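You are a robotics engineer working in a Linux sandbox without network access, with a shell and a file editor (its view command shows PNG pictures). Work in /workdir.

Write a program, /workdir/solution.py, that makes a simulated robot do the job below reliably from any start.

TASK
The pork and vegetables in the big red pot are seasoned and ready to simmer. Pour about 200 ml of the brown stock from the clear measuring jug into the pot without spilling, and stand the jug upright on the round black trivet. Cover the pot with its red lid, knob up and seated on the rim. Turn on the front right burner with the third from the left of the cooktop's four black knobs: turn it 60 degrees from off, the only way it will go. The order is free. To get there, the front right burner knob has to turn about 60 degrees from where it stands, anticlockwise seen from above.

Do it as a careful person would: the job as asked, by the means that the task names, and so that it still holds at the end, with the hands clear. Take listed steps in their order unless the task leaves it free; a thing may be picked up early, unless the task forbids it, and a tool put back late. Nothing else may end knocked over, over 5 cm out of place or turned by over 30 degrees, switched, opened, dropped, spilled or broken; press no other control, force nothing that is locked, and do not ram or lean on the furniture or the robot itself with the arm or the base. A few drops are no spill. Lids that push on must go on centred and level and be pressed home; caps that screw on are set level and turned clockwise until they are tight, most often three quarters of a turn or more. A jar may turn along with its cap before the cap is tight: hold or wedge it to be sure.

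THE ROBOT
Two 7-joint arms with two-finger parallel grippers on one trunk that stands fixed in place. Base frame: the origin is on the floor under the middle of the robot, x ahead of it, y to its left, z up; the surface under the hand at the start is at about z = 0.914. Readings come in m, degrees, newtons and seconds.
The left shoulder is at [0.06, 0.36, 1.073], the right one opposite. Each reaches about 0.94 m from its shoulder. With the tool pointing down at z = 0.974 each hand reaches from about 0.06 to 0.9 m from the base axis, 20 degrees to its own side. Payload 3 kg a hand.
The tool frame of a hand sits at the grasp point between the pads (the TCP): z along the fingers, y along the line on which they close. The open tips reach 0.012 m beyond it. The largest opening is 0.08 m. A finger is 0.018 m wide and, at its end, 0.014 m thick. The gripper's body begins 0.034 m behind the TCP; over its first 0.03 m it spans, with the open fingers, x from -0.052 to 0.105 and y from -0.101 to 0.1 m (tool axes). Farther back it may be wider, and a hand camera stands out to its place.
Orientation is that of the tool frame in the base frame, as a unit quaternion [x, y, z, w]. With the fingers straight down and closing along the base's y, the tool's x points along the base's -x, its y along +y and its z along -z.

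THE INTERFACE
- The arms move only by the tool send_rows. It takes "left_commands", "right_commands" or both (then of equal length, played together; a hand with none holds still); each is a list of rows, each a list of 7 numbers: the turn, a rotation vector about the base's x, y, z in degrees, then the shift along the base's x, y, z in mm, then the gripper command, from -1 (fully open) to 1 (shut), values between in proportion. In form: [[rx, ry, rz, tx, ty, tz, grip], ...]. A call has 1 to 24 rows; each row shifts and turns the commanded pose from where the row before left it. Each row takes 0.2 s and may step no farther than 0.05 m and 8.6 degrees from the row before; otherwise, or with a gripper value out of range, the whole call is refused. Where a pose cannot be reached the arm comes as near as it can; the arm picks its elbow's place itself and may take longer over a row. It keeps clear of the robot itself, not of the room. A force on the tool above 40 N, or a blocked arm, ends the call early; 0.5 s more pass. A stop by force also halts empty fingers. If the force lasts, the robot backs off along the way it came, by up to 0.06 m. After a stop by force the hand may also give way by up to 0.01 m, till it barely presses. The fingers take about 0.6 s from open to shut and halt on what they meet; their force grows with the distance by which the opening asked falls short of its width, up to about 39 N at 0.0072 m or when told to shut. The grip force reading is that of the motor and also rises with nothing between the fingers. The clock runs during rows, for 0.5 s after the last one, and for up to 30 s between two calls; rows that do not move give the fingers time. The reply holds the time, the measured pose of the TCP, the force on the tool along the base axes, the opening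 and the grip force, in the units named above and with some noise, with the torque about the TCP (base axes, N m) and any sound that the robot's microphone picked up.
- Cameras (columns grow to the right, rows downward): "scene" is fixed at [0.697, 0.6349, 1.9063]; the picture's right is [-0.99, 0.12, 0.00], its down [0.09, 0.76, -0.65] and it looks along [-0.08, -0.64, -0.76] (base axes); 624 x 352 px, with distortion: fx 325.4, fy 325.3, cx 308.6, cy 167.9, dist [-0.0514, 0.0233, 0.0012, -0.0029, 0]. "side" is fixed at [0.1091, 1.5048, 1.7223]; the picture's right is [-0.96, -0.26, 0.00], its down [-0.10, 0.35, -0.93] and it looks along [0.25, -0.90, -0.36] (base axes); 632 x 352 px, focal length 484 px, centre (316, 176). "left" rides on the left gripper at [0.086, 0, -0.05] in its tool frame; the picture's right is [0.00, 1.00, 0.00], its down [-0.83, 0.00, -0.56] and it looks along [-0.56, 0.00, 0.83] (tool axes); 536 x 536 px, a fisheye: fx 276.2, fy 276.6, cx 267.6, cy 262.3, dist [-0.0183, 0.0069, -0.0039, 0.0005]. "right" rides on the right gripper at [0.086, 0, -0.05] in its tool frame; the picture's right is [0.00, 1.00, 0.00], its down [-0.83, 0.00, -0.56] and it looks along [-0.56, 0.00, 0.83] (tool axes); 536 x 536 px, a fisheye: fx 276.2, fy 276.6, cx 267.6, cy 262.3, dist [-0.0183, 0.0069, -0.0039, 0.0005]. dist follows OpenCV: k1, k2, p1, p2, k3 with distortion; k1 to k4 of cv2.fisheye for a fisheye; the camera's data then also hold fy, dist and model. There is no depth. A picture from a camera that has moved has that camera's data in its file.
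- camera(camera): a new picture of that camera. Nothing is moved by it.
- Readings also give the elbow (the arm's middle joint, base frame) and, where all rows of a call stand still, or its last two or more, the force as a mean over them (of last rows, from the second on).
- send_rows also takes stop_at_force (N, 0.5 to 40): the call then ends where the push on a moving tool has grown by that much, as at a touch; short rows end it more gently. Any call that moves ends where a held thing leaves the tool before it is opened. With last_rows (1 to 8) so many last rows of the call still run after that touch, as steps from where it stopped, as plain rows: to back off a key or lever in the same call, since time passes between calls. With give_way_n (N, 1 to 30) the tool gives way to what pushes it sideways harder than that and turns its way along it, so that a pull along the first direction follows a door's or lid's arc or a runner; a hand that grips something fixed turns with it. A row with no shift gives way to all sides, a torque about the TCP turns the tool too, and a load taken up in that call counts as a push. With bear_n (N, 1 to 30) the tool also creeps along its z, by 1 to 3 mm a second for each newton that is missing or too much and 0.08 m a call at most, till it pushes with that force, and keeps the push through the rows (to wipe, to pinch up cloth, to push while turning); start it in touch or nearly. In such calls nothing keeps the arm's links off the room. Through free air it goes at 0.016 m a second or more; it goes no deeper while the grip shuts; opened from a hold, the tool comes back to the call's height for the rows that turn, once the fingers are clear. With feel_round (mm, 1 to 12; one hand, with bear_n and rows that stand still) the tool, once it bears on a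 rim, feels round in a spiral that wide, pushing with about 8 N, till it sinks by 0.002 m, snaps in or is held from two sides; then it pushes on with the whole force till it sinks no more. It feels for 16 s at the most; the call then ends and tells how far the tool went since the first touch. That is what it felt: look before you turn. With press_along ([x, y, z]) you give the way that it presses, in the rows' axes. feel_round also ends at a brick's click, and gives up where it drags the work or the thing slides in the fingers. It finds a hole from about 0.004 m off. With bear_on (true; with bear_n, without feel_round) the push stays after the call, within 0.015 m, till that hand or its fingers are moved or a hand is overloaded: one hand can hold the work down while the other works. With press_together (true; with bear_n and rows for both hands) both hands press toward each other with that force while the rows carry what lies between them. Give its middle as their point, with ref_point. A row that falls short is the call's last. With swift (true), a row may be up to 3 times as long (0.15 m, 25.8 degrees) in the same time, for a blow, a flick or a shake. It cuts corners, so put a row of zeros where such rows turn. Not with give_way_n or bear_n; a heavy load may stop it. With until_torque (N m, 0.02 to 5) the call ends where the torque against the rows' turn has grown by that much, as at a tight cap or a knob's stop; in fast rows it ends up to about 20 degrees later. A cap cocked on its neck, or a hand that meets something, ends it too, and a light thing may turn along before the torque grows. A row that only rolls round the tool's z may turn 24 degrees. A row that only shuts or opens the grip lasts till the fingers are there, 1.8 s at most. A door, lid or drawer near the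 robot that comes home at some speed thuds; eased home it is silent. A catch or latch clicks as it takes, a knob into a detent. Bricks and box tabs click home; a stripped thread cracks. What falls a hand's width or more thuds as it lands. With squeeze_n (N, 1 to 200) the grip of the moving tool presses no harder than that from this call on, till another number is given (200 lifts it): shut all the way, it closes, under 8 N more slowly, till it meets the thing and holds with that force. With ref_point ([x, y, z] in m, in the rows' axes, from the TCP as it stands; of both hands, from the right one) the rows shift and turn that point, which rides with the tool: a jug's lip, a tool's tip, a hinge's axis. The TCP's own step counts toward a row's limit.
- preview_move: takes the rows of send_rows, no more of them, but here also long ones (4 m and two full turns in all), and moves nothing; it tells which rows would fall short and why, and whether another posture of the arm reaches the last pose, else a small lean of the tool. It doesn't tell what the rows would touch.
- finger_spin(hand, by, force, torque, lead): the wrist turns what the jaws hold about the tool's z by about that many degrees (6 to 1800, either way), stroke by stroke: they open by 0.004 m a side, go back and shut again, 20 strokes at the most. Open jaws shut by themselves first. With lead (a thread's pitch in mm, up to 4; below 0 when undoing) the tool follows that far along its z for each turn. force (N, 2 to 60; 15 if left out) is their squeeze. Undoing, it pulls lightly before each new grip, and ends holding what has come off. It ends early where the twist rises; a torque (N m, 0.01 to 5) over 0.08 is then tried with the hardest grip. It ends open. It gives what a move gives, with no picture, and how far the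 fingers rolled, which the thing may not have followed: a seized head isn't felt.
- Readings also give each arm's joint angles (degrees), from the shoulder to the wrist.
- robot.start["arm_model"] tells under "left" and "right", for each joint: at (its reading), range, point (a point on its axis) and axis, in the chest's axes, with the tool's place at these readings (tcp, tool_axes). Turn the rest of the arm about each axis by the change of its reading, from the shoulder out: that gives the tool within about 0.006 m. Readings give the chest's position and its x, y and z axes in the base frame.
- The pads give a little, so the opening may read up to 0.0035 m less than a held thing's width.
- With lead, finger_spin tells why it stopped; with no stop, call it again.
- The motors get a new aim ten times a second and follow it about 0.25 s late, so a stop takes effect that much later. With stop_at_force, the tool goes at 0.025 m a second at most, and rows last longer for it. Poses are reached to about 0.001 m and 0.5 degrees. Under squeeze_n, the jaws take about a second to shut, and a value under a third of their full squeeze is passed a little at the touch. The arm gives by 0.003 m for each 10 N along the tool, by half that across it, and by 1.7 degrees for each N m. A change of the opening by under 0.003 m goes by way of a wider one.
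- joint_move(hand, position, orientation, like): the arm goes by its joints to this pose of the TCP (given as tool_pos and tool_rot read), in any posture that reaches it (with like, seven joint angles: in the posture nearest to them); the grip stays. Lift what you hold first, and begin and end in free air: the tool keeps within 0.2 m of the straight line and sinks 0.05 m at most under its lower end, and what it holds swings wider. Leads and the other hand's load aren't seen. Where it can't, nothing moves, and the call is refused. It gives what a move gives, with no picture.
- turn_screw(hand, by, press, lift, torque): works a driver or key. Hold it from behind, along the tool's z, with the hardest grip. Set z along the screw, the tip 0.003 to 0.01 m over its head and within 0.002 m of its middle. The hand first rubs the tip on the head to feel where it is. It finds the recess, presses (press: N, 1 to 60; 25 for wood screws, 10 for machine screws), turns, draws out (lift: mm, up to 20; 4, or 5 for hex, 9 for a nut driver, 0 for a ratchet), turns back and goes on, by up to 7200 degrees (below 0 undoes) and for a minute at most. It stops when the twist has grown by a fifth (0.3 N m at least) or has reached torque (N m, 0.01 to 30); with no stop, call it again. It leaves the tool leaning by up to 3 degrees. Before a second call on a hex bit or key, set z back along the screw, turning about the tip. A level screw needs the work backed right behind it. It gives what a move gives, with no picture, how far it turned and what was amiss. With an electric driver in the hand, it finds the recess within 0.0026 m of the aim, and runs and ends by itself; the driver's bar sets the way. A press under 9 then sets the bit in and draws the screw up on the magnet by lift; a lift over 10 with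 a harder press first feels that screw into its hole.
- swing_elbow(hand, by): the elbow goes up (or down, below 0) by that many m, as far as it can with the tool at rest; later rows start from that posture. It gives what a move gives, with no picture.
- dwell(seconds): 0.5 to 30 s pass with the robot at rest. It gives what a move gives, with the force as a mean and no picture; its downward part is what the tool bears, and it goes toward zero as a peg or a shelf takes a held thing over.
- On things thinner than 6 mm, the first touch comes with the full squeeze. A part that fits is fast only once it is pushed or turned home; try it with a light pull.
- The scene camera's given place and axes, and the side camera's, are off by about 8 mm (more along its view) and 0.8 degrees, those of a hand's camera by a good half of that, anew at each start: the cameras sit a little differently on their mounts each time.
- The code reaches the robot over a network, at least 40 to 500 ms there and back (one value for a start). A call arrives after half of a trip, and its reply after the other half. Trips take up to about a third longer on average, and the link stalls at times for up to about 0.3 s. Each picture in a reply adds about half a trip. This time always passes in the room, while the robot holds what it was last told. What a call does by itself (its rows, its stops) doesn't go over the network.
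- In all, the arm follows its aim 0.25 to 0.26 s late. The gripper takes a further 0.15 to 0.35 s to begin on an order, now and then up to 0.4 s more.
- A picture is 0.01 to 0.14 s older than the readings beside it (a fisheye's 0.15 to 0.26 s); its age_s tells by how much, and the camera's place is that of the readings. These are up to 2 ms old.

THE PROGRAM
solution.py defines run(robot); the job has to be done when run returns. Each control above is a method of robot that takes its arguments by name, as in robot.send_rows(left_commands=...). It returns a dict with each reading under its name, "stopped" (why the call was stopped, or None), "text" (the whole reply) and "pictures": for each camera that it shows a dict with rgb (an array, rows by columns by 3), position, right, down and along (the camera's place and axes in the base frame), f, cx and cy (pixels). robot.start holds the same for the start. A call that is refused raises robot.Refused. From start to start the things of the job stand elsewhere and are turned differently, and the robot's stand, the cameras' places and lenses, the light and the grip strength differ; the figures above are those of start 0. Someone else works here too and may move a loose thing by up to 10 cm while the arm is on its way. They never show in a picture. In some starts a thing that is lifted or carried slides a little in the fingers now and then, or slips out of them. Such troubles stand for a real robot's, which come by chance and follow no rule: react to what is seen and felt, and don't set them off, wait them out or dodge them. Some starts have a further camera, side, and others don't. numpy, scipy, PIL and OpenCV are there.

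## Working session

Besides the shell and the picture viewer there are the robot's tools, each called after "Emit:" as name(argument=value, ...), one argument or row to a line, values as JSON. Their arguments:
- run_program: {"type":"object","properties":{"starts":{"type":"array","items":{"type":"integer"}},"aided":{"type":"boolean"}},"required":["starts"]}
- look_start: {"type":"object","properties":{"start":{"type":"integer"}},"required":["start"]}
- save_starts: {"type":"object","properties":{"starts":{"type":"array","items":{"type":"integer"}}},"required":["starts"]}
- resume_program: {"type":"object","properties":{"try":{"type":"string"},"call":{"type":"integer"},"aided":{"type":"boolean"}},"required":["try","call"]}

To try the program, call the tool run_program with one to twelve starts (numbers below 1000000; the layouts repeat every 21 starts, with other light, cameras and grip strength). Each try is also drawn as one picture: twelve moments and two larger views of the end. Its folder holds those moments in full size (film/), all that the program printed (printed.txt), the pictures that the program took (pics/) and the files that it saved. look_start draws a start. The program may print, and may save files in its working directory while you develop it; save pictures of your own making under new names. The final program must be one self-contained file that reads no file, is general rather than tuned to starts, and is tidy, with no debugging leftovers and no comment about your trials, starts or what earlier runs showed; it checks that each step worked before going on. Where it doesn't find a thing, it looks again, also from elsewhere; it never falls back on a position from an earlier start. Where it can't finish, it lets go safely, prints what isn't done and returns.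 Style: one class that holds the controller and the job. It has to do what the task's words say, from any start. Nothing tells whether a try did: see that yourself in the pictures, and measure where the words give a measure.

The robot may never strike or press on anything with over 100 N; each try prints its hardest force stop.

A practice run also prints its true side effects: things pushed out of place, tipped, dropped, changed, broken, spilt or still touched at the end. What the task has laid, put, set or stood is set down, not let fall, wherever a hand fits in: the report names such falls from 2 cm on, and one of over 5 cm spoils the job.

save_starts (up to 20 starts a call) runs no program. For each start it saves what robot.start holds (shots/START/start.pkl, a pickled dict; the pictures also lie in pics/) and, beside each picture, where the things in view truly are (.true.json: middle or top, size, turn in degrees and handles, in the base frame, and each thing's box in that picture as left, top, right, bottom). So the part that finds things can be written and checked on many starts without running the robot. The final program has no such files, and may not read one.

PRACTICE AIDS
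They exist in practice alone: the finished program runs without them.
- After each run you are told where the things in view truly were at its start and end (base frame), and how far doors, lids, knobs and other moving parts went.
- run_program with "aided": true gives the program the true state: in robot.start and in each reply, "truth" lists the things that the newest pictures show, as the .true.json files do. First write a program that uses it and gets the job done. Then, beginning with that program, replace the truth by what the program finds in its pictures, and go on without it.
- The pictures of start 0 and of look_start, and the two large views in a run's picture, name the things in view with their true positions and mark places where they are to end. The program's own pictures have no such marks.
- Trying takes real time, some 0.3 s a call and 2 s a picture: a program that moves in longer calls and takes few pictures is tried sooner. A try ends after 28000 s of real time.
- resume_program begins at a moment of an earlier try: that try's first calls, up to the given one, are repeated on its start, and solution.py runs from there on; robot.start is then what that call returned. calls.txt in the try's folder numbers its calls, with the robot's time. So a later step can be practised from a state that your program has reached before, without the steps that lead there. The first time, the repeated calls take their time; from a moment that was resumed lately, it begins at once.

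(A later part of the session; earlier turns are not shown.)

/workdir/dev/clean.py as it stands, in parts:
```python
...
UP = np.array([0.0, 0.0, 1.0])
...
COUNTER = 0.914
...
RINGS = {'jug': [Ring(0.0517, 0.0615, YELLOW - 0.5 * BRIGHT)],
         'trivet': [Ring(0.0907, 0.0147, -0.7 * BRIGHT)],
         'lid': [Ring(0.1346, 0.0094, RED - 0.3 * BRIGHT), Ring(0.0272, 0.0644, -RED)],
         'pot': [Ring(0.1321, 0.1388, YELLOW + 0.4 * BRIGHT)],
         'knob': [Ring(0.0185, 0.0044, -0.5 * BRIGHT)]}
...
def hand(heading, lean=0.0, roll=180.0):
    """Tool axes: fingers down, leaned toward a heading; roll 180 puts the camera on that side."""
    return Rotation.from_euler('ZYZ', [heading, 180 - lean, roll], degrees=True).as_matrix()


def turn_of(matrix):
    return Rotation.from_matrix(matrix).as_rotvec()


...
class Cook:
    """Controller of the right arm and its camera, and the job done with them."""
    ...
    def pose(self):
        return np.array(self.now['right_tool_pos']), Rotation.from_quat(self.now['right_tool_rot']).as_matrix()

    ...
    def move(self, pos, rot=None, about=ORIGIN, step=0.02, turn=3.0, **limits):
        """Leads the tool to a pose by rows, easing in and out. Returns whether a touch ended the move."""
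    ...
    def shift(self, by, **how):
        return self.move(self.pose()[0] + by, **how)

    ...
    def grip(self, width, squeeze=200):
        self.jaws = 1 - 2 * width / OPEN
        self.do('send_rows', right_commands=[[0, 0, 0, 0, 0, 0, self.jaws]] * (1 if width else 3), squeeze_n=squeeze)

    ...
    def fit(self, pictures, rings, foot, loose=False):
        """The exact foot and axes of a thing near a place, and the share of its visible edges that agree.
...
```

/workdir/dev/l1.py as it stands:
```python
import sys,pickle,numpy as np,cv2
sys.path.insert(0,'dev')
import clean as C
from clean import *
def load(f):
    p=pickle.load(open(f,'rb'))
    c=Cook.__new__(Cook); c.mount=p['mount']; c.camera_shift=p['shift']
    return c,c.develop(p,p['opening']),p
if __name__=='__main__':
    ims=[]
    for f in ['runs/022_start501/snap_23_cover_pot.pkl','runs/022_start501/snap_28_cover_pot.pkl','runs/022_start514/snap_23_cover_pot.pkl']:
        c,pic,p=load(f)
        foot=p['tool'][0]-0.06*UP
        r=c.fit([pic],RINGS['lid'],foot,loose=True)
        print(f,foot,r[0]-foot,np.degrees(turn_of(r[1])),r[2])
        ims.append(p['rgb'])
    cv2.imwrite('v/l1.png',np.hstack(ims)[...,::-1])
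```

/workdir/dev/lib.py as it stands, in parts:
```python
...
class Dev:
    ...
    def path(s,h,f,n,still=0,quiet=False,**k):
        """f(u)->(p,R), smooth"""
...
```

View /workdir/v/l1.png

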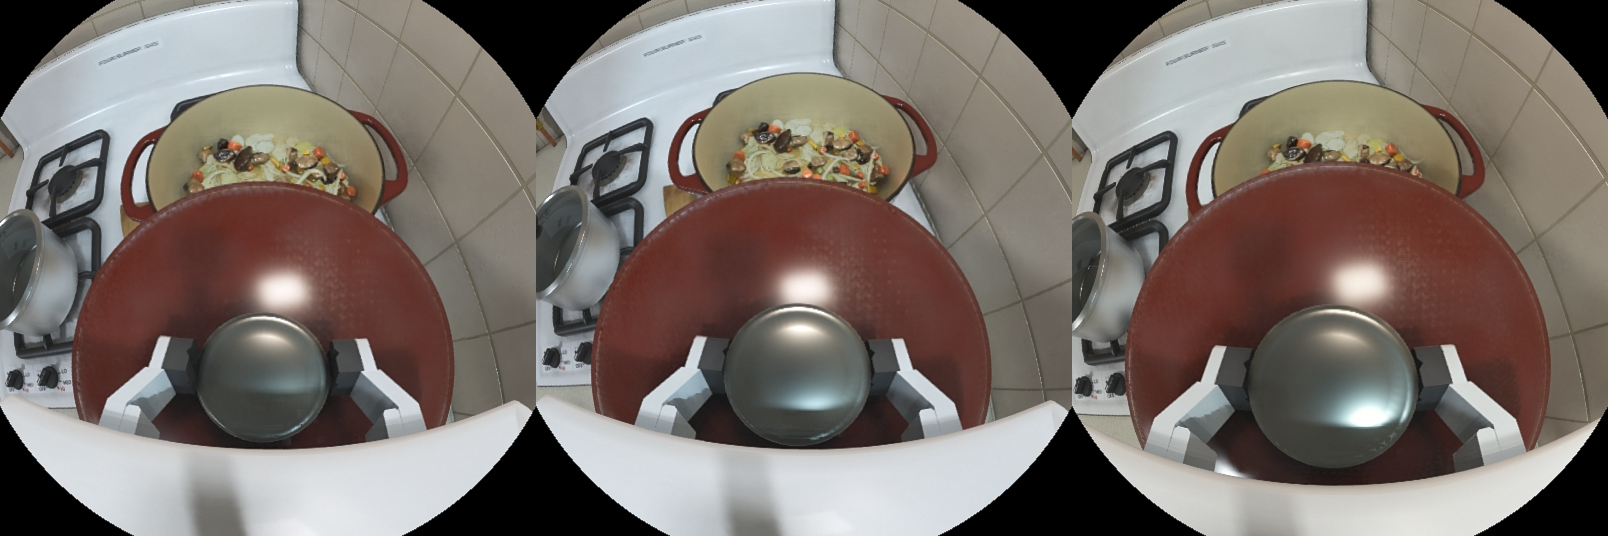

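```bash
cd /workdir; cat > dev/l2.py <<'E'
import sys,time,glob,itertools
sys.path.insert(0,'dev')
from l1 import *
for f in ['runs/022_start501/snap_23_cover_pot.pkl','runs/022_start501/snap_24_confirm.pkl','runs/022_start501/snap_28_cover_pot.pkl','runs/022_start501/snap_29_confirm.pkl','runs/022_start514/snap_23_cover_pot.pkl','runs/022_start514/snap_24_confirm.pkl']:
    c,pic,p=load(f)
    pos,rot=p['tool']; foot=pos-0.06*UP
    print(f)
    for dz,df in itertools.product((0,-0.006,-0.012,-0.018),(0,0.008)):
        t=time.time()
        ahead=rot[:,2]*[1,1,0]; ahead/=np.linalg.norm(ahead)
        r=c.fit([pic],RINGS['lid'],foot+dz*UP+df*ahead,loose=True)
        print('  ',dz,df,np.round((r[0]-foot)*1000,1),np.degrees(turn_of(r[1])).round(1),'%.2f'%r[2],'%.2fs'%(time.time()-t))
E
python dev/l2.py; awk '/>> raise_jug/{f=1} /cover_pot/{f=0} f' runs/022_start501/log.txt | grep -v dwel | cut -c1-170
```

```text
runs/022_start501/snap_23_cover_pot.pkl
   0 0 [-6.1 -1.1  3.9] [-2.5  1.4  0. ] 0.54 0.02s
   0 0.008 [ 14.3 -10.8  -7.3] [ 5.5 -0.3  0. ] 0.32 0.02s
   -0.006 0 [-2.1  1.8 -9. ] [1.  0.1 0. ] 0.94 0.02s
   -0.006 0.008 [11.2 -9.5 -8.2] [5.8 1.3 0. ] 0.28 0.02s
   -0.012 0 [-2.1  1.8 -9. ] [1.  0.1 0. ] 0.94 0.02s
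   -0.012 0.008 [-2.1  1.7 -9. ] [1.  0.1 0. ] 0.94 0.02s
   -0.018 0 [-2.1  1.8 -9. ] [1.  0.1 0. ] 0.94 0.02s
   -0.018 0.008 [-2.1  1.8 -9. ] [1.  0.1 0. ] 0.94 0.02s
runs/022_start501/snap_24_confirm.pkl
   0 0 [-1.9  5.4 -7. ] [ 2.5 -1.   0. ] 0.61 0.03s
   0 0.008 [-2.3 -6.   5. ] [3.3 2.3 0. ] 0.31 0.02s
   -0.006 0 [-1.2  5.7 -8.7] [ 2.9 -1.3  0. ] 0.89 0.02s
   -0.006 0.008 [-0.2 -5.  -0. ] [5.5 2.9 0. ] 0.38 0.02s
   -0.012 0 [  0.3   4.3 -13.4] [ 1.6 -1.8  0. ] 0.71 0.02s
   -0.012 0.008 [ 2.5 -1.9 -9. ] [7.3 1.  0. ] 0.65 0.02s
   -0.018 0 [  0.7   3.6 -15.9] [ 0.7 -1.4  0. ] 0.61 0.02s
   -0.018 0.008 [  3.6  -3.8 -12.8] [6.7 0.7 0. ] 0.39 0.02s
runs/022_start501/snap_28_cover_pot.pkl
   0 0 [-2.   4.5  1.5] [3.8 1.3 0. ] 0.93 0.02s
   0 0.008 [ 2.1  2.6 -1.1] [ 1.9 -2.2  0. ] 0.47 0.02s
   -0.006 0 [-0.3  2.9 -3.3] [2.7 0.7 0. ] 0.76 0.02s
   -0.006 0.008 [ 1.1  2.5 -2.6] [ 2.1 -0.9  0. ] 0.55 0.02s
   -0.012 0 [-0.4  2.2 -5.7] [1.8 1.3 0. ] 0.71 0.02s
   -0.012 0.008 [-0.2  3.  -3.3] [2.6 0.7 0. ] 0.77 0.02s
   -0.018 0 [-0.5  1.7 -7.6] [1.3 1.9 0. ] 0.63 0.02s
   -0.018 0.008 [-0.8  2.3 -4.8] [2.2 1.3 0. ] 0.69 0.02s
runs/022_start501/snap_29_confirm.pkl
   0 0 [-0.7  1.7  1.1] [-0.4 -0.2  0. ] 0.94 0.02s
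   0 0.008 [-0.7  1.7  1. ] [-0.5 -0.2  0. ] 0.94 0.02s
   -0.006 0 [-0.7  1.7  1.1] [-0.4 -0.2  0. ] 0.94 0.02s
   -0.006 0.008 [-0.7  1.7  1.1] [-0.4 -0.2  0. ] 0.94 0.02s
   -0.012 0 [ 0.5  0.6 -6.9] [-0.4  0.8  0. ] 0.70 0.02s
   -0.012 0.008 [-0.5  1.3  0.4] [-0.5 -0.3  0. ] 0.83 0.02s
   -0.018 0 [ 0.3  0.6 -7. ] [-0.5  0.9  0. ] 0.71 0.02s
   -0.018 0.008 [ 3.4 -0.2 -7.6] [-1.2 -2.   0. ] 0.69 0.02s
runs/022_start514/snap_23_cover_pot.pkl
   0 0 [ 0.6  0.7 -0.4] [ 0.  -0.5  0. ] 0.90 0.02s
   0 0.008 [ 0.6  0.9 -0.4] [-0.1 -0.5  0. ] 0.91 0.02s
   -0.006 0 [ 0.6  0.7 -0.4] [ 0.  -0.5  0. ] 0.90 0.02s
   -0.006 0.008 [ 0.5  0.9 -0.4] [-0.  -0.5  0. ] 0.91 0.02s
   -0.012 0 [ 0.4  0.7 -6.1] [0.4 1.  0. ] 0.80 0.02s
   -0.012 0.008 [ 0.5  0.9 -0.4] [-0.  -0.5  0. ] 0.91 0.02s
   -0.018 0 [ 0.9  0.9 -6.9] [-0.1  0.7  0. ] 0.79 0.02s
   -0.018 0.008 [-0.6  0.9 -4.3] [0.3 1.5 0. ] 0.68 0.02s
runs/022_start514/snap_24_confirm.pkl
   0 0 [ 0.3  1.9 -0.1] [-0.5  0.2  0. ] 0.90 0.02s
   0 0.008 [ 0.3  1.9 -0.1] [-0.5  0.2  0. ] 0.90 0.03s
   -0.006 0 [ 0.2  1.9 -0.1] [-0.5  0.2  0. ] 0.91 0.03s
   -0.006 0.008 [ 0.3  1.9 -0.1] [-0.5  0.2  0. ] 0.90 0.02s
   -0.012 0 [ 0.5  1.5 -6.5] [-0.6  1.3  0. ] 0.71 0.02s
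   -0.012 0.008 [ 1.7  0.9 -3.7] [-1.4 -0.5  0. ] 0.74 0.02s
   -0.018 0 [ 0.8  1.5 -7. ] [-0.5  1.1  0. ] 0.76 0.02s
   -0.018 0.008 [ 3.4  0.8 -7.1] [-1.2 -1.4  0. ] 0.73 0.02s
>> raise_jug []
#60  92.2  278+16 send 0.5102 -0.1010 1.0927 F [0.0, -0.4, -6.8] M [0.12, 0.14, -0.03] mF  g 41.2 w 0.022 q [ -2 -12  44 135 -61  56 -66] elb -0.303   
#61  93.5  294+6 send 0.5155 -0.1036 1.1148 F [-0.9, -0.4, -6.3] M [0.12, 0.2, 0.0] mF  g 40.9 w 0.022 q [ -1 -14  42 134 -56  55 -72] elb -0.306   
#62  95.2  300+6 join 0.5157 -0.1031 1.1146 F [0.3, 0.2, -6.6] M [0.11, 0.13, 0.0] mF  g 41.2 w 0.022 q [-19 -20  57 134 -49  50 -76] elb -0.273   
#63  97.6  306+37 send 0.5254 -0.1112 1.2761 F [-0.1, -0.5, -6.5] M [0.06, 0.1, -0.02] mF  g 40.9 w 0.022 q [ -11  -24   44  119  -34   61 -100] elb -0.288   
#64 100.7  342+63 send 0.6034 -0.3337 1.2899 F [0.2, 0.0, -5.8] M [0.03, 0.14, 0.0] mF  g 40.7 w 0.022 q [  -2  -25    4  132  -25   26 -146] elb -0.351   
>> feel_jug []
   == weigh [] [6.0263, -0.1359] 
    snap_16_pour_stock
   == candidates [] [[0.773, [0.9005, -0.4006, 0.914]], [0.021, [0.8024, -0.3151, 0.914]], [0.018, [0.9024, -0.3183, 0.914]]] 
#75 114.4  465+5 send 0.6048 -0.3333 1.2895 F [0.0, -0.4, -5.5] M [0.04, 0.12, -0.04] mF  g 40.7 w 0.022 q [  -1  -25    4  132  -25   26 -146] elb -0.355   
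#76 117.0  470+51 send 0.7142 -0.3583 1.2306 F [0.7, 0.0, -5.5] M [0.04, 0.1, -0.02] mF  g 41.1 w 0.022 q [  -2   -4    2  117  -24   24 -148] elb -0.362   
>> confirm ['pot']
    snap_17_confirm
   == fit confirm [0.9006, -0.4006, 0.914] tilt [0. 0.] agree 0.86
#79 119.7  548+36 send 0.7223 -0.3602 1.2339 F [-0.1, 0.3, -5.9] M [0.0, 0.01, -0.01] mF  g 40.9 w 0.022 q [  -1   -2    2  112  -18   31 -154] elb -0.359   
>> feel_jug []
   == weigh [] [6.0337, -0.0223] 
Poured 0 ml.
#88 133.0  646+58 send 0.5943 -0.3316 1.2890 F [0.9, 0.3, -7.2] M [0.02, 0.1, 0.03] mF  g 41.2 w 0.022 q [  -3  -27    6  133  -23   26 -147] elb -0.348   
>> stand_jug [0]
#89 134.8  704+17 join 0.5948 -0.3312 1.2886 F [0.8, 0.0, -6.5] M [0.01, 0.1, -0.01] mF  g 41.1 w 0.022 q [   5  -27   -1  132  -30   28 -142] elb -0.368   
#90 137.2  722+22 send 0.5199 -0.1812 1.2766 F [-0.2, -0.2, -6.8] M [-0.03, 0.14, -0.01] mF  g 41.3 w 0.022 q [  11  -35   10  140  -32   27 -132] elb -0.367   
#91 139.6  744+11 send 0.4464 -0.0274 1.2622 F [-0.7, -0.4, -4.7] M [0.0, 0.2, -0.01] mF  g 41.9 w 0.022 q [  13  -34   27  139  -34   26 -120] elb -0.348   
>> feel_jug []
   == weigh [] [5.9525, -0.1935] 
    snap_18_stand_jug
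   == candidates [] [[0.563, [0.5075, 0.1318, 0.914]], [0.047, [0.5741, 0.154, 0.914]], [0.024, [0.5716, 0.0355, 0.914]]] 
#102 153.9  808+6 join 0.4469 -0.0272 1.2622 F [0.4, 0.3, -6.5] M [-0.01, 0.19, 0.04] mF  g 41.2 w 0.022 q [  22  -32   20  138  -43   30 -114] elb -0.371   
#103 155.7  814+8 send 0.4581 0.0343 1.1616 F [-0.7, -0.4, -5.8] M [0.03, 0.21, 0.01] mF  g 41.5 w 0.022 q [ 10 -19  36 136 -62  26 -89] elb -0.319   
>> feel_jug []
   == weigh [] [6.09, -0.1921] 
>> confirm ['trivet']
    snap_19_confirm
   == fit confirm [0.5074, 0.1319, 0.914] tilt [ 0. -0.] agree 0.64
>> set_down_jug []
#114 170.4  873+9 send 0.5026 0.1299 1.1428 F [0.2, 0.1, -6.3] M [0.02, 0.25, 0.01] mF  g 41.3 w 0.022 q [  9   5  46 116 -81  42 -78] elb -0.291   
#115 173.1  882+13 send 0.5023 0.1325 1.1110 F [-0.4, 0.3, -2.9] M [-0.06, 0.22, -0.02] mF  g 40.7 w 0.022 q [ 11   9  45 117 -86  44 -73] elb -0.283  stopped in row 10 (
#116 175.7  895+12 send 0.4596 0.1260 1.0935 F [0.2, 0.8, -5.6] M [0.01, 0.33, -0.02] mF  g 41.6 w 0.022 q [  15    6   46  126 -105   55  -52] elb -0.278   
#117 177.9  907+10 send 0.4594 0.1260 1.0930 F [0.3, 0.4, -4.2] M [-0.05, 0.08, -0.01] mF [-0.48, -0.13, -2.77] g 41.0 w 0.022 q [  15    6   46  126 -105   56  -52] elb 
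#118 180.5  917+13 send 0.4229 0.1204 1.0711 F [0.3, -0.7, -5.8] M [-0.06, 0.34, -0.03] mF  g 40.8 w 0.022 q [  21    9   48  133 -117   76  -39] elb -0.267   
#119 182.7  930+10 send 0.4225 0.1206 1.0703 F [0.4, -0.1, -3.4] M [0.01, 0.11, 0.0] mF [-0.34, -0.12, -2.66] g 41.0 w 0.022 q [  21   10   48  133 -117   76  -39] elb -0
#120 184.1  940+7 send 0.4127 0.1195 1.0629 F [-0.6, -0.8, -3.6] M [-0.09, 0.3, -0.01] mF  g 41.1 w 0.022 q [  24   12   47  134 -120   84  -37] elb -0.254   
#121 186.3  947+10 send 0.4124 0.1195 1.0624 F [-0.5, -0.4, -1.9] M [-0.03, 0.13, 0.0] mF [-0.79, -0.05, -2.79] g 41.2 w 0.022 q [  24   13   47  134 -120   84  -37] elb 
#122 187.5  957+4 send 0.4134 0.1193 1.0626 F [0.2, -0.4, 0.4] M [0.0, -0.01, 0.01] mF [-0.79, 0.06, -0.81] g 0.0 w 0.0498 q [  24   13   47  134 -120   84  -37] elb -0.2
#123 188.9  961+4 send 0.3693 0.1142 1.0570 F [0.2, 0.7, -0.4] M [0.03, 0.01, 0.0] mF  g 0.0 w 0.0498 q [  26   10   50  138 -115   87  -36] elb -0.254   
#124 190.4  964+4 send 0.3690 0.1140 1.1337 F [0.8, -0.1, -0.5] M [0.01, 0.0, 0.0] mF  g 0.1 w 0.0498 q [  24   -4   50  136 -108   75  -42] elb -0.288   
>> seek ['jug']
#125 191.4  969+4 send 0.3691 0.1139 1.1338 F [-0.3, -1.1, 0.1] M [-0.02, 0.01, 0.0] mF [0.33, -0.16, 0.11] g 0.1 w 0.08 q [  24   -4   50  137 -108   75  -42] elb -0.288
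#126 193.3  972+6 join 0.4079 0.1242 1.1588 F [-0.2, 0.8, 0.5] M [0.02, 0.02, -0.02] mF  g 0.0 w 0.08 q [ 23   4  48 113 -67  76 -77] elb -0.272   
#127 195.1  979+4 join 0.4465 0.1349 1.1833 F [0.6, 0.2, 0.2] M [-0.01, -0.02, 0.0] mF  g 0.0 w 0.08 q [   7    7   52  100  -27   67 -110] elb -0.284   
    snap_20_view
   == candidates [] [[0.818, [0.496, 0.1295, 0.932]], [0.148, [0.5143, 0.1517, 0.932]], [0.075, [0.3761, 0.1271, 0.932]]] 
   == candidates [] [[0.747, [0.5076, 0.1314, 0.914]], [0.041, [0.5319, 0.1461, 0.914]], [0.036, [0.5197, 0.0971, 0.914]]] 
```

```bash
cd /workdir; f=$(ls shots/*/pics/*.true.json | head -1); python - <<E
import json,glob
for f in glob.glob('shots/0/pics/*.true.json')+glob.glob('start0/pics/*.true.json'):
    d=json.load(open(f))
    for t in (d if isinstance(d,list) else d.get('things',d)):
        if 'lid' in str(t.get('name')): print(t)
    break
E
grep -n "lid" dev/aided.py | head -20; ls runs | head -40; ls runs/022_start501/film
```

```text
{'name': 'pot lid', 'centre': [0.54, -0.371, 0.948], 'size': [0.272, 0.272, 0.068], 'yaw': -90.0, 'tilt': 0, 'foot_top_z': [0.914, 0.982], 'handles': [[0.54, -0.371, 0.977]], 'box': [299, 167, 362, 196]}
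49:        st={n:s.truth[n].get('centre') for n in('stock jug','pot lid','trivet','cast iron pot') if n in s.truth}
82:        ax,head=s.jug(); kn=np.array(s.truth['front right burner knob']['centre']); lid=np.array(s.truth['pot lid']['centre']); tr=np.array(s.truth['trivet']['centre'])
83:        spot=np.array([kn[0]-0.165,np.clip(max(ax[1],-0.06,lid[1]+0.27),-1,tr[1]-0.17),COUNTER]); goal=s.az(spot)-40
131:        lid=np.array(s.truth['pot lid']['handles'][0]); a=[-50,55,-180]; z=frame(a)[:,2]
132:        s.grip(0.08); s.look('L0',lid+[-0.03,0.05,0.29],[-40,35,-180]); lid=np.array(s.truth['pot lid']['handles'][0])
133:        s.move(lid-0.07*z+0.02*UP,a,settle=2,tag='prelid'); s.snap('L1'); lid=np.array(s.truth['pot lid']['handles'][0])
134:        s.move(lid-0.04*z,step=0.015); s.move(lid,step=0.008,settle=2,tag='at'); s.snap('L2'); s.mine=('pot lid',)
135:        s.grip(0); s.move(s.aim+[0,0.008,0.03],step=0.006,tag='lift'); print('weight',s.weigh(1)); s.held('pot lid')
136:        s.move(s.aim+[0,0.03,0.17],step=0.02,tag='raise'); s.held('pot lid')
138:        s.move(pot-0.22*way(h)+0.13*UP,[h,55,-180],step=0.02,turn=3,settle=2,tag='near'); s.snap('M0'); s.held('pot lid')
140:        s.move(pot+0.088*UP,step=0.015,settle=2,tag='over'); s.snap('M1'); s.held('pot lid')
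141:        s.move(pot+0.05*UP,step=0.002,stop_at_force=15,tag='seat'); s.held('pot lid')
142:        s.grip(0.08); s.move(s.aim-0.08*s.rot[:,2],settle=2,tag='off'); s.snap('M2'); print('      lid',s.truth['pot lid']['centre'],s.truth['pot lid']['foot_top_z'],pot); s.old['pot lid']=s.truth['pot lid']['centre']; s.mine=()
003_start0
004_start0
005_start0
006_start0
007_start0
008_start4
009_start1
010_start1
011_start3
012_start27
012_start40
012_start43
012_start7
013_start102
013_start104
013_start107
013_start110
013_start113
013_start114
013_start115
013_start116
013_start117
013_start118
013_start119
013_start120
014_start206
014_start210
014_start214
014_start218
015_start316
015_start317
015_start318
015_start320
015_start321
015_start322
016_start316
017_start421
017_start429
017_start430
017_start432
00_0s.png
01_17s.png
02_44s.png
03_60s.png
04_77s.png
05_101s.png
06_120s.png
07_151s.png
08_180s.png
09_213s.png
10_267s.png
11_315s.png
```

```bash
cd /workdir; grep -n -A4 ">> confirm \['lid'\]" runs/022_start502/log.txt | cut -c1-150; grep -n "" runs/022_start502/calls.txt | sed -n '128,142p' | cut -c1-150; cat dev/x5.py; cat dev/x4.py
```

```text
189:>> confirm ['lid']
190-#138 203.0 1073+4 dwel 0.5694 -0.3853 1.0230 F [0.1, -0.4, -0.2] M [0.02, 0.01, 0.01] mF [-0.19, 0.09, 0.18] g 0.1 w 0.08 q [ -3  -5  12 140 -73  
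191-    snap_22_confirm
192-   == fit confirm [0.5891, -0.4222, 0.914] tilt [-0. -0.] agree 0.93
193-#140 206.6 1081+9 send 0.5894 -0.4226 0.9749 F [0.0, -0.6, -0.5] M [0.06, 0.03, 0.0] mF  g 0.1 w 0.08 q [ -6   3  10 138 -83  49 -50] elb -0.354  
128:128 190.7 s joint_move
129:129 191.7 s dwell
130:130 191.8 s camera
131:131 192.7 s send_rows
132:132 195.3 s joint_move
133:133 196.9 s joint_move
134:134 197.9 s dwell
135:135 198.0 s camera
136:136 200.5 s joint_move
137:137 202.0 s joint_move
138:138 203.0 s dwell
139:139 203.1 s camera
140:140 206.6 s send_rows
141:141 208.1 s send_rows
142:142 209.5 s send_rows


def _work(self):
    for step in self.survey, self.cover_pot:
        print(step.__name__, 'done' if self.persist(step) else 'not done')
Cook.work = _work


def run(robot):
    c = Cook.__new__(Cook)
    c.robot, c.now, c.jaws, c.load = robot, robot.start, -1.0, None
    heading, foot = -25.0, np.array([0.5260, 0.0309, COUNTER])
    heading = np.degrees(np.arctan2(c.pose()[1][1, 2], c.pose()[1][0, 2]))
    pose = foot + tipped(heading) @ np.array(GRASP), hand(heading, 90)
    c.hold(pose, foot, tipped(heading))
    c.grasp('jug', pose, HANDLE_WIDTH)
    toe = c.held_point(JUG_TOE)[0]
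    c.carry(JUG_TOE, toe, tipped(heading, TILT), step=0.008, turn=2.5)
    for i in range(11):
        r = robot.send_rows(right_commands=[[0, 0, 0, 0.4, -0.1, 5, 1]] * 4 + [[0, 0, 0, 0, 0, 0, 1]] * 2)
        print(i, r['clock'], r['right_tool_pos'], r['right_wrist_force'], r['right_moment'], r['right_gripper_width'], r['right_grasp_force'], r['stopped'], r.get('sound'))
        if r['stopped'] or r['right_gripper_width'] < 0.01:
            break
        p = robot.camera(camera='right')['pictures']['right']
        cv2.imwrite('lift_%02d.png' % i, p['rgb'][..., ::-1])
```

```bash
cd /workdir; cat > dev/x7.py <<'E'


def run(robot):
    c = Cook.__new__(Cook)
    c.robot, c.now, c.jaws, c.load = robot, robot.start, -1.0, None
    pos, rot = c.pose()
    heading = np.degrees(np.arctan2(rot[1, 2], rot[0, 2]))
    for lean, width in (55, 0.08), (55, 0.062), (48, 0.062), (40, 0.062):
        c.move(pos, hand(heading, lean), step=0.005)
        c.grip(width)
        touched = c.shift(-0.025 * UP, step=0.002, stop_at_force=2)
        print(lean, width, touched, 'TCP height %.4f' % (c.pose()[0][2] - COUNTER), c.now['right_wrist_force'], c.now['right_moment'], c.now['stopped'])
        c.move(pos, step=0.005)
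E
cat dev/clean.py dev/x7.py > solution.py
```

```text
(no output)
```

Emit:
resume_program(
  try="022_start502",
  call=140,
  aided=true,
)

```text
start 502: the program ran to its end; ended at 227 s after 16 calls; force stops 0; side effects: none; picture: runs/023_start502/film.png
truly, at the start (base frame, m): stock jug middle [0.543, -0.161, 0.986], turned -158.0 degrees; cast iron pot middle [0.95, -0.45, 0.999], turned -97.0 degrees; trivet middle [0.58, 0.108, 0.923], turned 150.0 degrees; pot lid middle [0.59, -0.421, 0.948], turned -90.0 degrees; red pot rim top [0.95, -0.45, 1.054], turned -90.0 degrees; front right burner knob middle [0.769, -0.328, 0.925], turned to 0.0 degrees (shut 0.0, open 150.0)
truly, at the end (base frame, m): stock jug middle [0.563, 0.107, 1.004], turned -178.0 degrees; cast iron pot middle [0.95, -0.45, 0.999], turned -97.0 degrees; trivet middle [0.58, 0.108, 0.923], turned 150.0 degrees; pot lid middle [0.59, -0.421, 0.948], turned -90.0 degrees; red pot rim top [0.95, -0.45, 1.054], turned -90.0 degrees; front right burner knob middle [0.769, -0.328, 0.925], turned to 0.0 degrees (shut 0.0, open 150.0); rear right burner knob middle [0.769, -0.428, 0.925], turned to 0.0 degrees (shut 0.0, open 150.0); oven temperature dial middle [0.417, -0.42, 0.812], turned to 0.0 degrees (shut 0.0, open 260.0); smoked pork chunk middle [0.862, -0.486, 0.965], turned -90.0 degrees; burner grate middle [0.915, -0.43, 0.929], turned -90.0 degrees; burner cap middle [0.915, -0.43, 0.925], turned -90.0 degrees; onion wedge middle [0.916, -0.479, 0.953], turned -128.0 degrees; burner head middle [0.915, -0.43, 0.916], turned -90.0 degrees; wooden spatula middle [0.889, -0.252, 0.923], turned 3.0 degrees; smoked pork chunk middle [0.92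, -0.552, 0.972], turned -87.0 degrees; onion wedge middle [0.931, -0.544, 0.962], turned -98.0 degrees
truly, parts that move: front right burner knob turns from 0 (shut) to 150 (open) degrees: 0 at the start, 0 to 0 on the way, 0 at the end; rear right burner knob turns from 0 (shut) to 150 (open) degrees: 0 at the start, 0 to 0 on the way, 0 at the end; front left burner knob turns from 0 (shut) to 150 (open) degrees: 0 at the start, 0 to 0 on the way, 0 at the end; rear left burner knob turns from 0 (shut) to 150 (open) degrees: 0 at the start, 0 to 0 on the way, 0 at the end; oven mode dial turns from 0 (shut) to 270 (open) degrees: 0 at the start, 0 to 0 on the way, 0 at the end; oven temperature dial turns from 0 (shut) to 260 (open) degrees: 0 at the start, 0 to 0 on the way, 0 at the end; pepper mill crank turns from 0 (shut) to 360 (open) degrees: 0 at the start, 0 to 0 on the way, 0 at the end; top drawer slides from 0 (shut) to 475 (open) mm: 0 at the start, 0 to 0 on the way, 0 at the end
55 0.08 True TCP height 0.0503 [0.0, -0.4, -0.3] [0.0, -0.02, 0.01] stopped in row 8 (right hand): the force on the tool changed by as much as was asked; the commanded pose now lies on the row's line, as far along as the tool got
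55 0.062 True TCP height 0.0505 [-1.3, -0.6, -0.7] [-0.01, 0.02, 0.01] stopped in row 8 (right hand): the force on the tool changed by as much as was asked; the commanded pose now lies on the row's line, as far along as the tool got
48 0.062 True TCP height 0.0510 [0.1, -0.6, 0.5] [-0.04, -0.02, 0.0] stopped in row 8 (right hand): the force on the tool changed by as much as was asked; the commanded pose now lies on the row's line, as far along as the tool got
40 0.062 True TCP height 0.0514 [-0.1, 0.0, 0.0] [-0.02, -0.02, 0.01] stopped in row 7 (right hand): the force on the tool changed by as much as was asked; the commanded pose now lies on the row's line, as far along as the tool got
```

```bash
cd /workdir; cat > dev/l3.py <<'E'
import sys,time,glob,itertools,re,os
sys.path.insert(0,'dev')
from l1 import *
def best(c,pic,foot):
    return max((c.fit([pic],RINGS['lid'],foot-s*UP,loose=True) for s in (0,0.006,0.012)),key=lambda f:f[2])
for d in sorted(glob.glob('runs/01[457]_*')+glob.glob('runs/022_*')):
    fs=sorted(glob.glob(d+'/snap_*.pkl'))
    for i,f in enumerate(fs[:-1]):
        if f.endswith('cover_pot.pkl') and fs[i+1].endswith('confirm.pkl'):
            out=[]
            for g in f,fs[i+1]:
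                c,pic,p=load(g); pos,rot=p['tool']
                r=best(c,pic,pos-0.06*UP)
                out.append((rot.T@(r[0]-pos),rot.T@r[1][:,2],r[2],rot))
            rot=out[1][3]
            print(d[5:],'%.2f %.2f'%(out[0][2],out[1][2]),'shift',np.round(1000*rot@(out[1][0]-out[0][0]),1),'turn %.1f'%np.degrees(np.linalg.norm(out[1][1]-out[0][1])))
E
python dev/l3.py
```

```text
014_start206 0.96 0.94 shift [-0.4  0.6 -0.1] turn 0.3
014_start210 0.95 0.91 shift [-0.1  1.3  0.1] turn 0.7
014_start214 0.91 0.89 shift [-0.1  1.7 -0.1] turn 0.7
014_start218 0.95 0.92 shift [-0.2  1.   0. ] turn 0.5
015_start317 0.93 0.93 shift [-0.2  0.9  0.4] turn 0.7
015_start318 0.93 0.94 shift [-0.1  1.5  0.2] turn 0.6
015_start320 0.86 0.92 shift [-0.6  1.   0.3] turn 0.6
015_start321 0.98 0.94 shift [-0.6  0.8  0. ] turn 0.3
015_start322 0.98 0.86 shift [-0.5  1.2 -0.1] turn 0.7
017_start421 0.88 0.84 shift [0.  0.9 0.2] turn 0.5
017_start429 0.91 0.90 shift [-0.3  0.9 -0.4] turn 0.6
017_start432 0.91 0.83 shift [ 1.9 -5.   0.6] turn 3.1
017_start433 0.94 0.94 shift [-0.4  0.9 -0.2] turn 0.6
017_start435 0.95 0.93 shift [-0.6  1.5 -0.1] turn 0.7
022_start501 0.94 0.89 shift [-0.6  0.9  0.2] turn 0.7
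022_start501 0.93 0.94 shift [-0.2  0.7 -0.2] turn 0.7
022_start502 0.93 0.91 shift [-0.3  1.1  0.1] turn 0.7
022_start503 0.92 0.92 shift [-0.   1.3  0.1] turn 0.5
022_start505 0.86 0.92 shift [-0.5  0.   0.8] turn 0.3
022_start509 0.90 0.88 shift [-1.6  1.2 -6. ] turn 1.2
022_start512 0.92 0.92 shift [-0.1  1.2 -0.2] turn 0.2
022_start514 0.90 0.91 shift [0.2 1.3 0.4] turn 0.5
022_start514 0.94 0.92 shift [-0.3  1.6 -0.2] turn 0.8
022_start515 0.87 0.91 shift [-0.2  1.  -0.3] turn 0.6
022_start518 0.88 0.90 shift [-0.2  0.2  0.3] turn 0.2
022_start520 0.83 0.91 shift [-0.2  1.1 -0.3] turn 0.8
```

```bash
cd /workdir; cat > dev/l4.py <<'E'
import sys,time,glob,itertools,re,os
sys.path.insert(0,'dev')
from l1 import *
ims=[]
for d in 'runs/017_start432','runs/022_start509':
    fs=sorted(glob.glob(d+'/snap_*.pkl'))
    for i,f in enumerate(fs[:-1]):
        if f.endswith('cover_pot.pkl') and fs[i+1].endswith('confirm.pkl'):
            for g in f,fs[i+1]:
                c,pic,p=load(g); pos,rot=p['tool']; foot=pos-0.06*UP
                print(g); ims.append(p['rgb'])
                for s in 0,0.006,0.012:
                    r=c.fit([pic],RINGS['lid'],foot-s*UP,loose=True)
                    print('  ',s,np.round((r[0]-foot)*1000,1),np.degrees(turn_of(r[1])).round(1),'%.2f'%r[2])
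cv2.imwrite('v/l1.png',np.vstack([np.hstack(ims[:2]),np.hstack(ims[2:])])[...,::-1])
E
python dev/l4.py; for d in 017_start432 022_start509; do awk '/>> take_lid/{f=1} /turn_on_burner/{f=0} f' runs/$d/log.txt | tail -22 | cut -c1-130; done
```

```text
runs/017_start432/snap_23_cover_pot.pkl
   0 [ 0.3 -0.4 -0.8] [-0.5 -0.3  0. ] 0.91
   0.006 [ 0.3 -0.4 -0.8] [-0.5 -0.3  0. ] 0.91
   0.012 [ 0.5 -0.6 -7.8] [-0.5  1.   0. ] 0.69
runs/017_start432/snap_24_confirm.pkl
   0 [ 2.1 -4.9 -0.3] [2.6 1.3 0. ] 0.81
   0.006 [ 2.2 -4.9 -0.3] [2.6 1.4 0. ] 0.83
   0.012 [-0.8 -0.  -6.3] [-0.1  2.1  0. ] 0.52
runs/022_start509/snap_23_cover_pot.pkl
   0 [0.6 0.3 0.3] [-0.2 -0.4  0. ] 0.90
   0.006 [0.6 0.3 0.3] [-0.2 -0.4  0. ] 0.90
   0.012 [-0.5  0.2 -4.3] [-0.1  1.4  0. ] 0.80
runs/022_start509/snap_24_confirm.pkl
   0 [-1.5  1.5 -5.7] [-1.2  0.5  0. ] 0.88
   0.006 [-1.5  1.5 -5.7] [-1.2  0.5  0. ] 0.88
   0.012 [-1.5  1.5 -5.7] [-1.2  0.5  0. ] 0.88
   == weigh [] [16.58, -0.0076] 
#183 269.3 2608+7 send 0.4899 -0.2902 1.1673 F [-0.8, 0.2, -16.4] M [0.04, -0.02, 0.0] mF  g 32.3 w 0.0537 q [ 12 -31  12 146 -55 
#184 270.3 2616+3 join 0.4901 -0.2900 1.1673 F [-0.4, -0.1, -16.9] M [0.03, 0.02, 0.01] mF  g 32.4 w 0.0537 q [  4 -33  19 146 -52
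#185 273.5 2619+9 send 0.6346 -0.3073 1.1688 F [0.2, 0.6, -17.1] M [0.03, 0.06, 0.0] mF  g 31.9 w 0.0538 q [   1  -13    0  135  -
#186 274.5 2629+3 dwel 0.6346 -0.3075 1.1690 F [-0.3, -0.4, -17.3] M [0.05, 0.01, -0.02] mF [-0.16, -0.1, -16.64] g 31.2 w 0.0538 
    snap_23_cover_pot
   == candidates [] [[0.31, [0.8495, -0.3501, 0.914]], [0.023, [0.7797, -0.2955, 0.914]], [0.016, [0.8797, -0.2957, 0.914]]] 
   == fit cover_pot [0.6349, -0.3079, 1.1082] tilt [-0.5 -0.3] agree 0.91
#188 276.2 2634+5 join 0.6348 -0.3074 1.1690 F [-0.6, 0.1, -16.6] M [-0.03, -0.01, -0.03] mF  g 31.9 w 0.0538 q [  10  -13   -8  1
#189 278.9 2639+9 send 0.7617 -0.3332 1.1405 F [-0.1, 0.2, -17.1] M [0.02, 0.01, -0.02] mF  g 31.7 w 0.0538 q [   7   10  -10  113
>> confirm ['pot']
#190 280.0 2648+3 dwel 0.7615 -0.3326 1.1405 F [-0.4, 0.3, -17.4] M [0.01, -0.01, 0.0] mF [0.06, 0.0, -16.64] g 32.4 w 0.0538 q [ 
    snap_24_confirm
   == fit confirm [0.8502, -0.3503, 0.914] tilt [ 0. -0.] agree 0.70
>> set_down_lid []
#192 282.0 2653+7 send 0.8486 -0.3511 1.1265 F [0.0, -0.3, -15.8] M [0.0, 0.03, 0.01] mF  g 32.2 w 0.0538 q [   1   25   -3   96  
#193 284.4 2660+101 send 0.8499 -0.3504 1.1107 F [-1.0, 0.7, -11.1] M [-0.02, -0.06, 0.14] mF  g 31.8 w 0.0538 q [   2   26   -5  
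#194 286.7 2761+82 send 0.8498 -0.3500 1.1099 F [-0.8, 0.2, 0.1] M [0.04, -0.01, 0.01] mF [-0.31, -0.03, -2.01] g 0.1 w 0.0794 q [
#195 288.7 2843+6 send 0.7868 -0.3380 1.1560 F [-0.7, 0.1, -0.2] M [0.01, 0.01, 0.04] mF  g 0.1 w 0.0794 q [   3   12   -5  108  -
#196 289.7 2848+3 dwel 0.7866 -0.3381 1.1562 F [0.1, 1.0, -0.1] M [0.02, -0.01, -0.02] mF [0.08, 0.19, -0.03] g 0.1 w 0.0794 q [  
    snap_25_cover_pot
   == fit cover_pot [0.8508, -0.3507, 1.0496] tilt [0.  0.2] agree 0.92
   == weigh [] [16.77, -0.036] 
#142 209.6  977+8 send 0.5396 -0.3417 1.1696 F [-0.6, 0.0, -16.9] M [0.02, 0.03, -0.01] mF  g 34.1 w 0.0539 q [  0 -24  16 139 -57
#143 210.7  985+4 join 0.5398 -0.3414 1.1694 F [0.6, 0.5, -16.9] M [-0.02, -0.01, 0.01] mF  g 34.3 w 0.0539 q [ -9 -25  23 139 -53
#144 214.1  989+13 send 0.6878 -0.3439 1.1687 F [0.1, 0.3, -17.0] M [0.02, 0.05, -0.02] mF  g 34.6 w 0.0539 q [ -12   -5    9  126
#145 215.1 1001+3 dwel 0.6877 -0.3441 1.1689 F [0.2, -0.6, -16.9] M [-0.02, -0.01, 0.0] mF [-0.28, 0.15, -16.43] g 33.9 w 0.0539 q
    snap_23_cover_pot
   == candidates [] [[0.315, [0.8996, -0.3998, 0.914]], [0.016, [0.9573, -0.3444, 0.914]], [0.012, [0.8781, -0.3417, 0.914]]] 
   == fit cover_pot [0.6883, -0.3438, 1.1092] tilt [-0.2 -0.4] agree 0.90
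#147 218.0 1009+7 join 0.6876 -0.3435 1.1686 F [0.5, -0.3, -17.8] M [0.01, 0.04, 0.0] mF  g 34.0 w 0.0539 q [  15   -5  -17  125  
#148 220.7 1016+10 send 0.8124 -0.3779 1.1404 F [0.1, 0.9, -16.5] M [0.01, -0.05, 0.02] mF  g 33.5 w 0.0539 q [   8   18  -14  104
>> confirm ['pot']
#149 221.8 1026+4 dwel 0.8124 -0.3779 1.1402 F [0.4, 0.0, -16.4] M [-0.01, -0.02, -0.01] mF [0.08, 0.03, -16.85] g 33.6 w 0.0539 q
    snap_24_confirm
   == fit confirm [0.9006, -0.4, 0.914] tilt [ 0. -0.] agree 0.73
>> set_down_lid []
#151 223.9 1035+6 send 0.8993 -0.4005 1.1245 F [-0.8, 0.8, -17.1] M [-0.05, -0.04, 0.04] mF  g 34.0 w 0.0539 q [  -1   34   -4   8
#152 225.9 1041+78 send 0.9002 -0.4001 1.1158 F [0.2, 0.5, -11.9] M [-0.16, 0.06, 0.07] mF  g 34.3 w 0.0539 q [   1   35   -7   83
#153 228.2 1119+68 send 0.9006 -0.4004 1.1142 F [0.0, 0.2, -0.2] M [-0.04, -0.05, -0.01] mF [0.06, -0.18, -1.93] g 0.0 w 0.0797 q 
#154 230.2 1187+4 send 0.8383 -0.3831 1.1609 F [-0.3, 0.3, 0.2] M [0.01, -0.02, -0.01] mF  g 0.1 w 0.0797 q [   5   21  -10   97  
#155 231.2 1191+2 dwel 0.8385 -0.3831 1.1604 F [0.1, -0.1, -1.0] M [0.0, 0.0, 0.0] mF [0.12, -0.05, 0.15] g 0.0 w 0.0797 q [   5  
    snap_25_cover_pot
   == fit cover_pot [0.9001, -0.4006, 1.0499] tilt [0.  0.2] agree 0.90
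```

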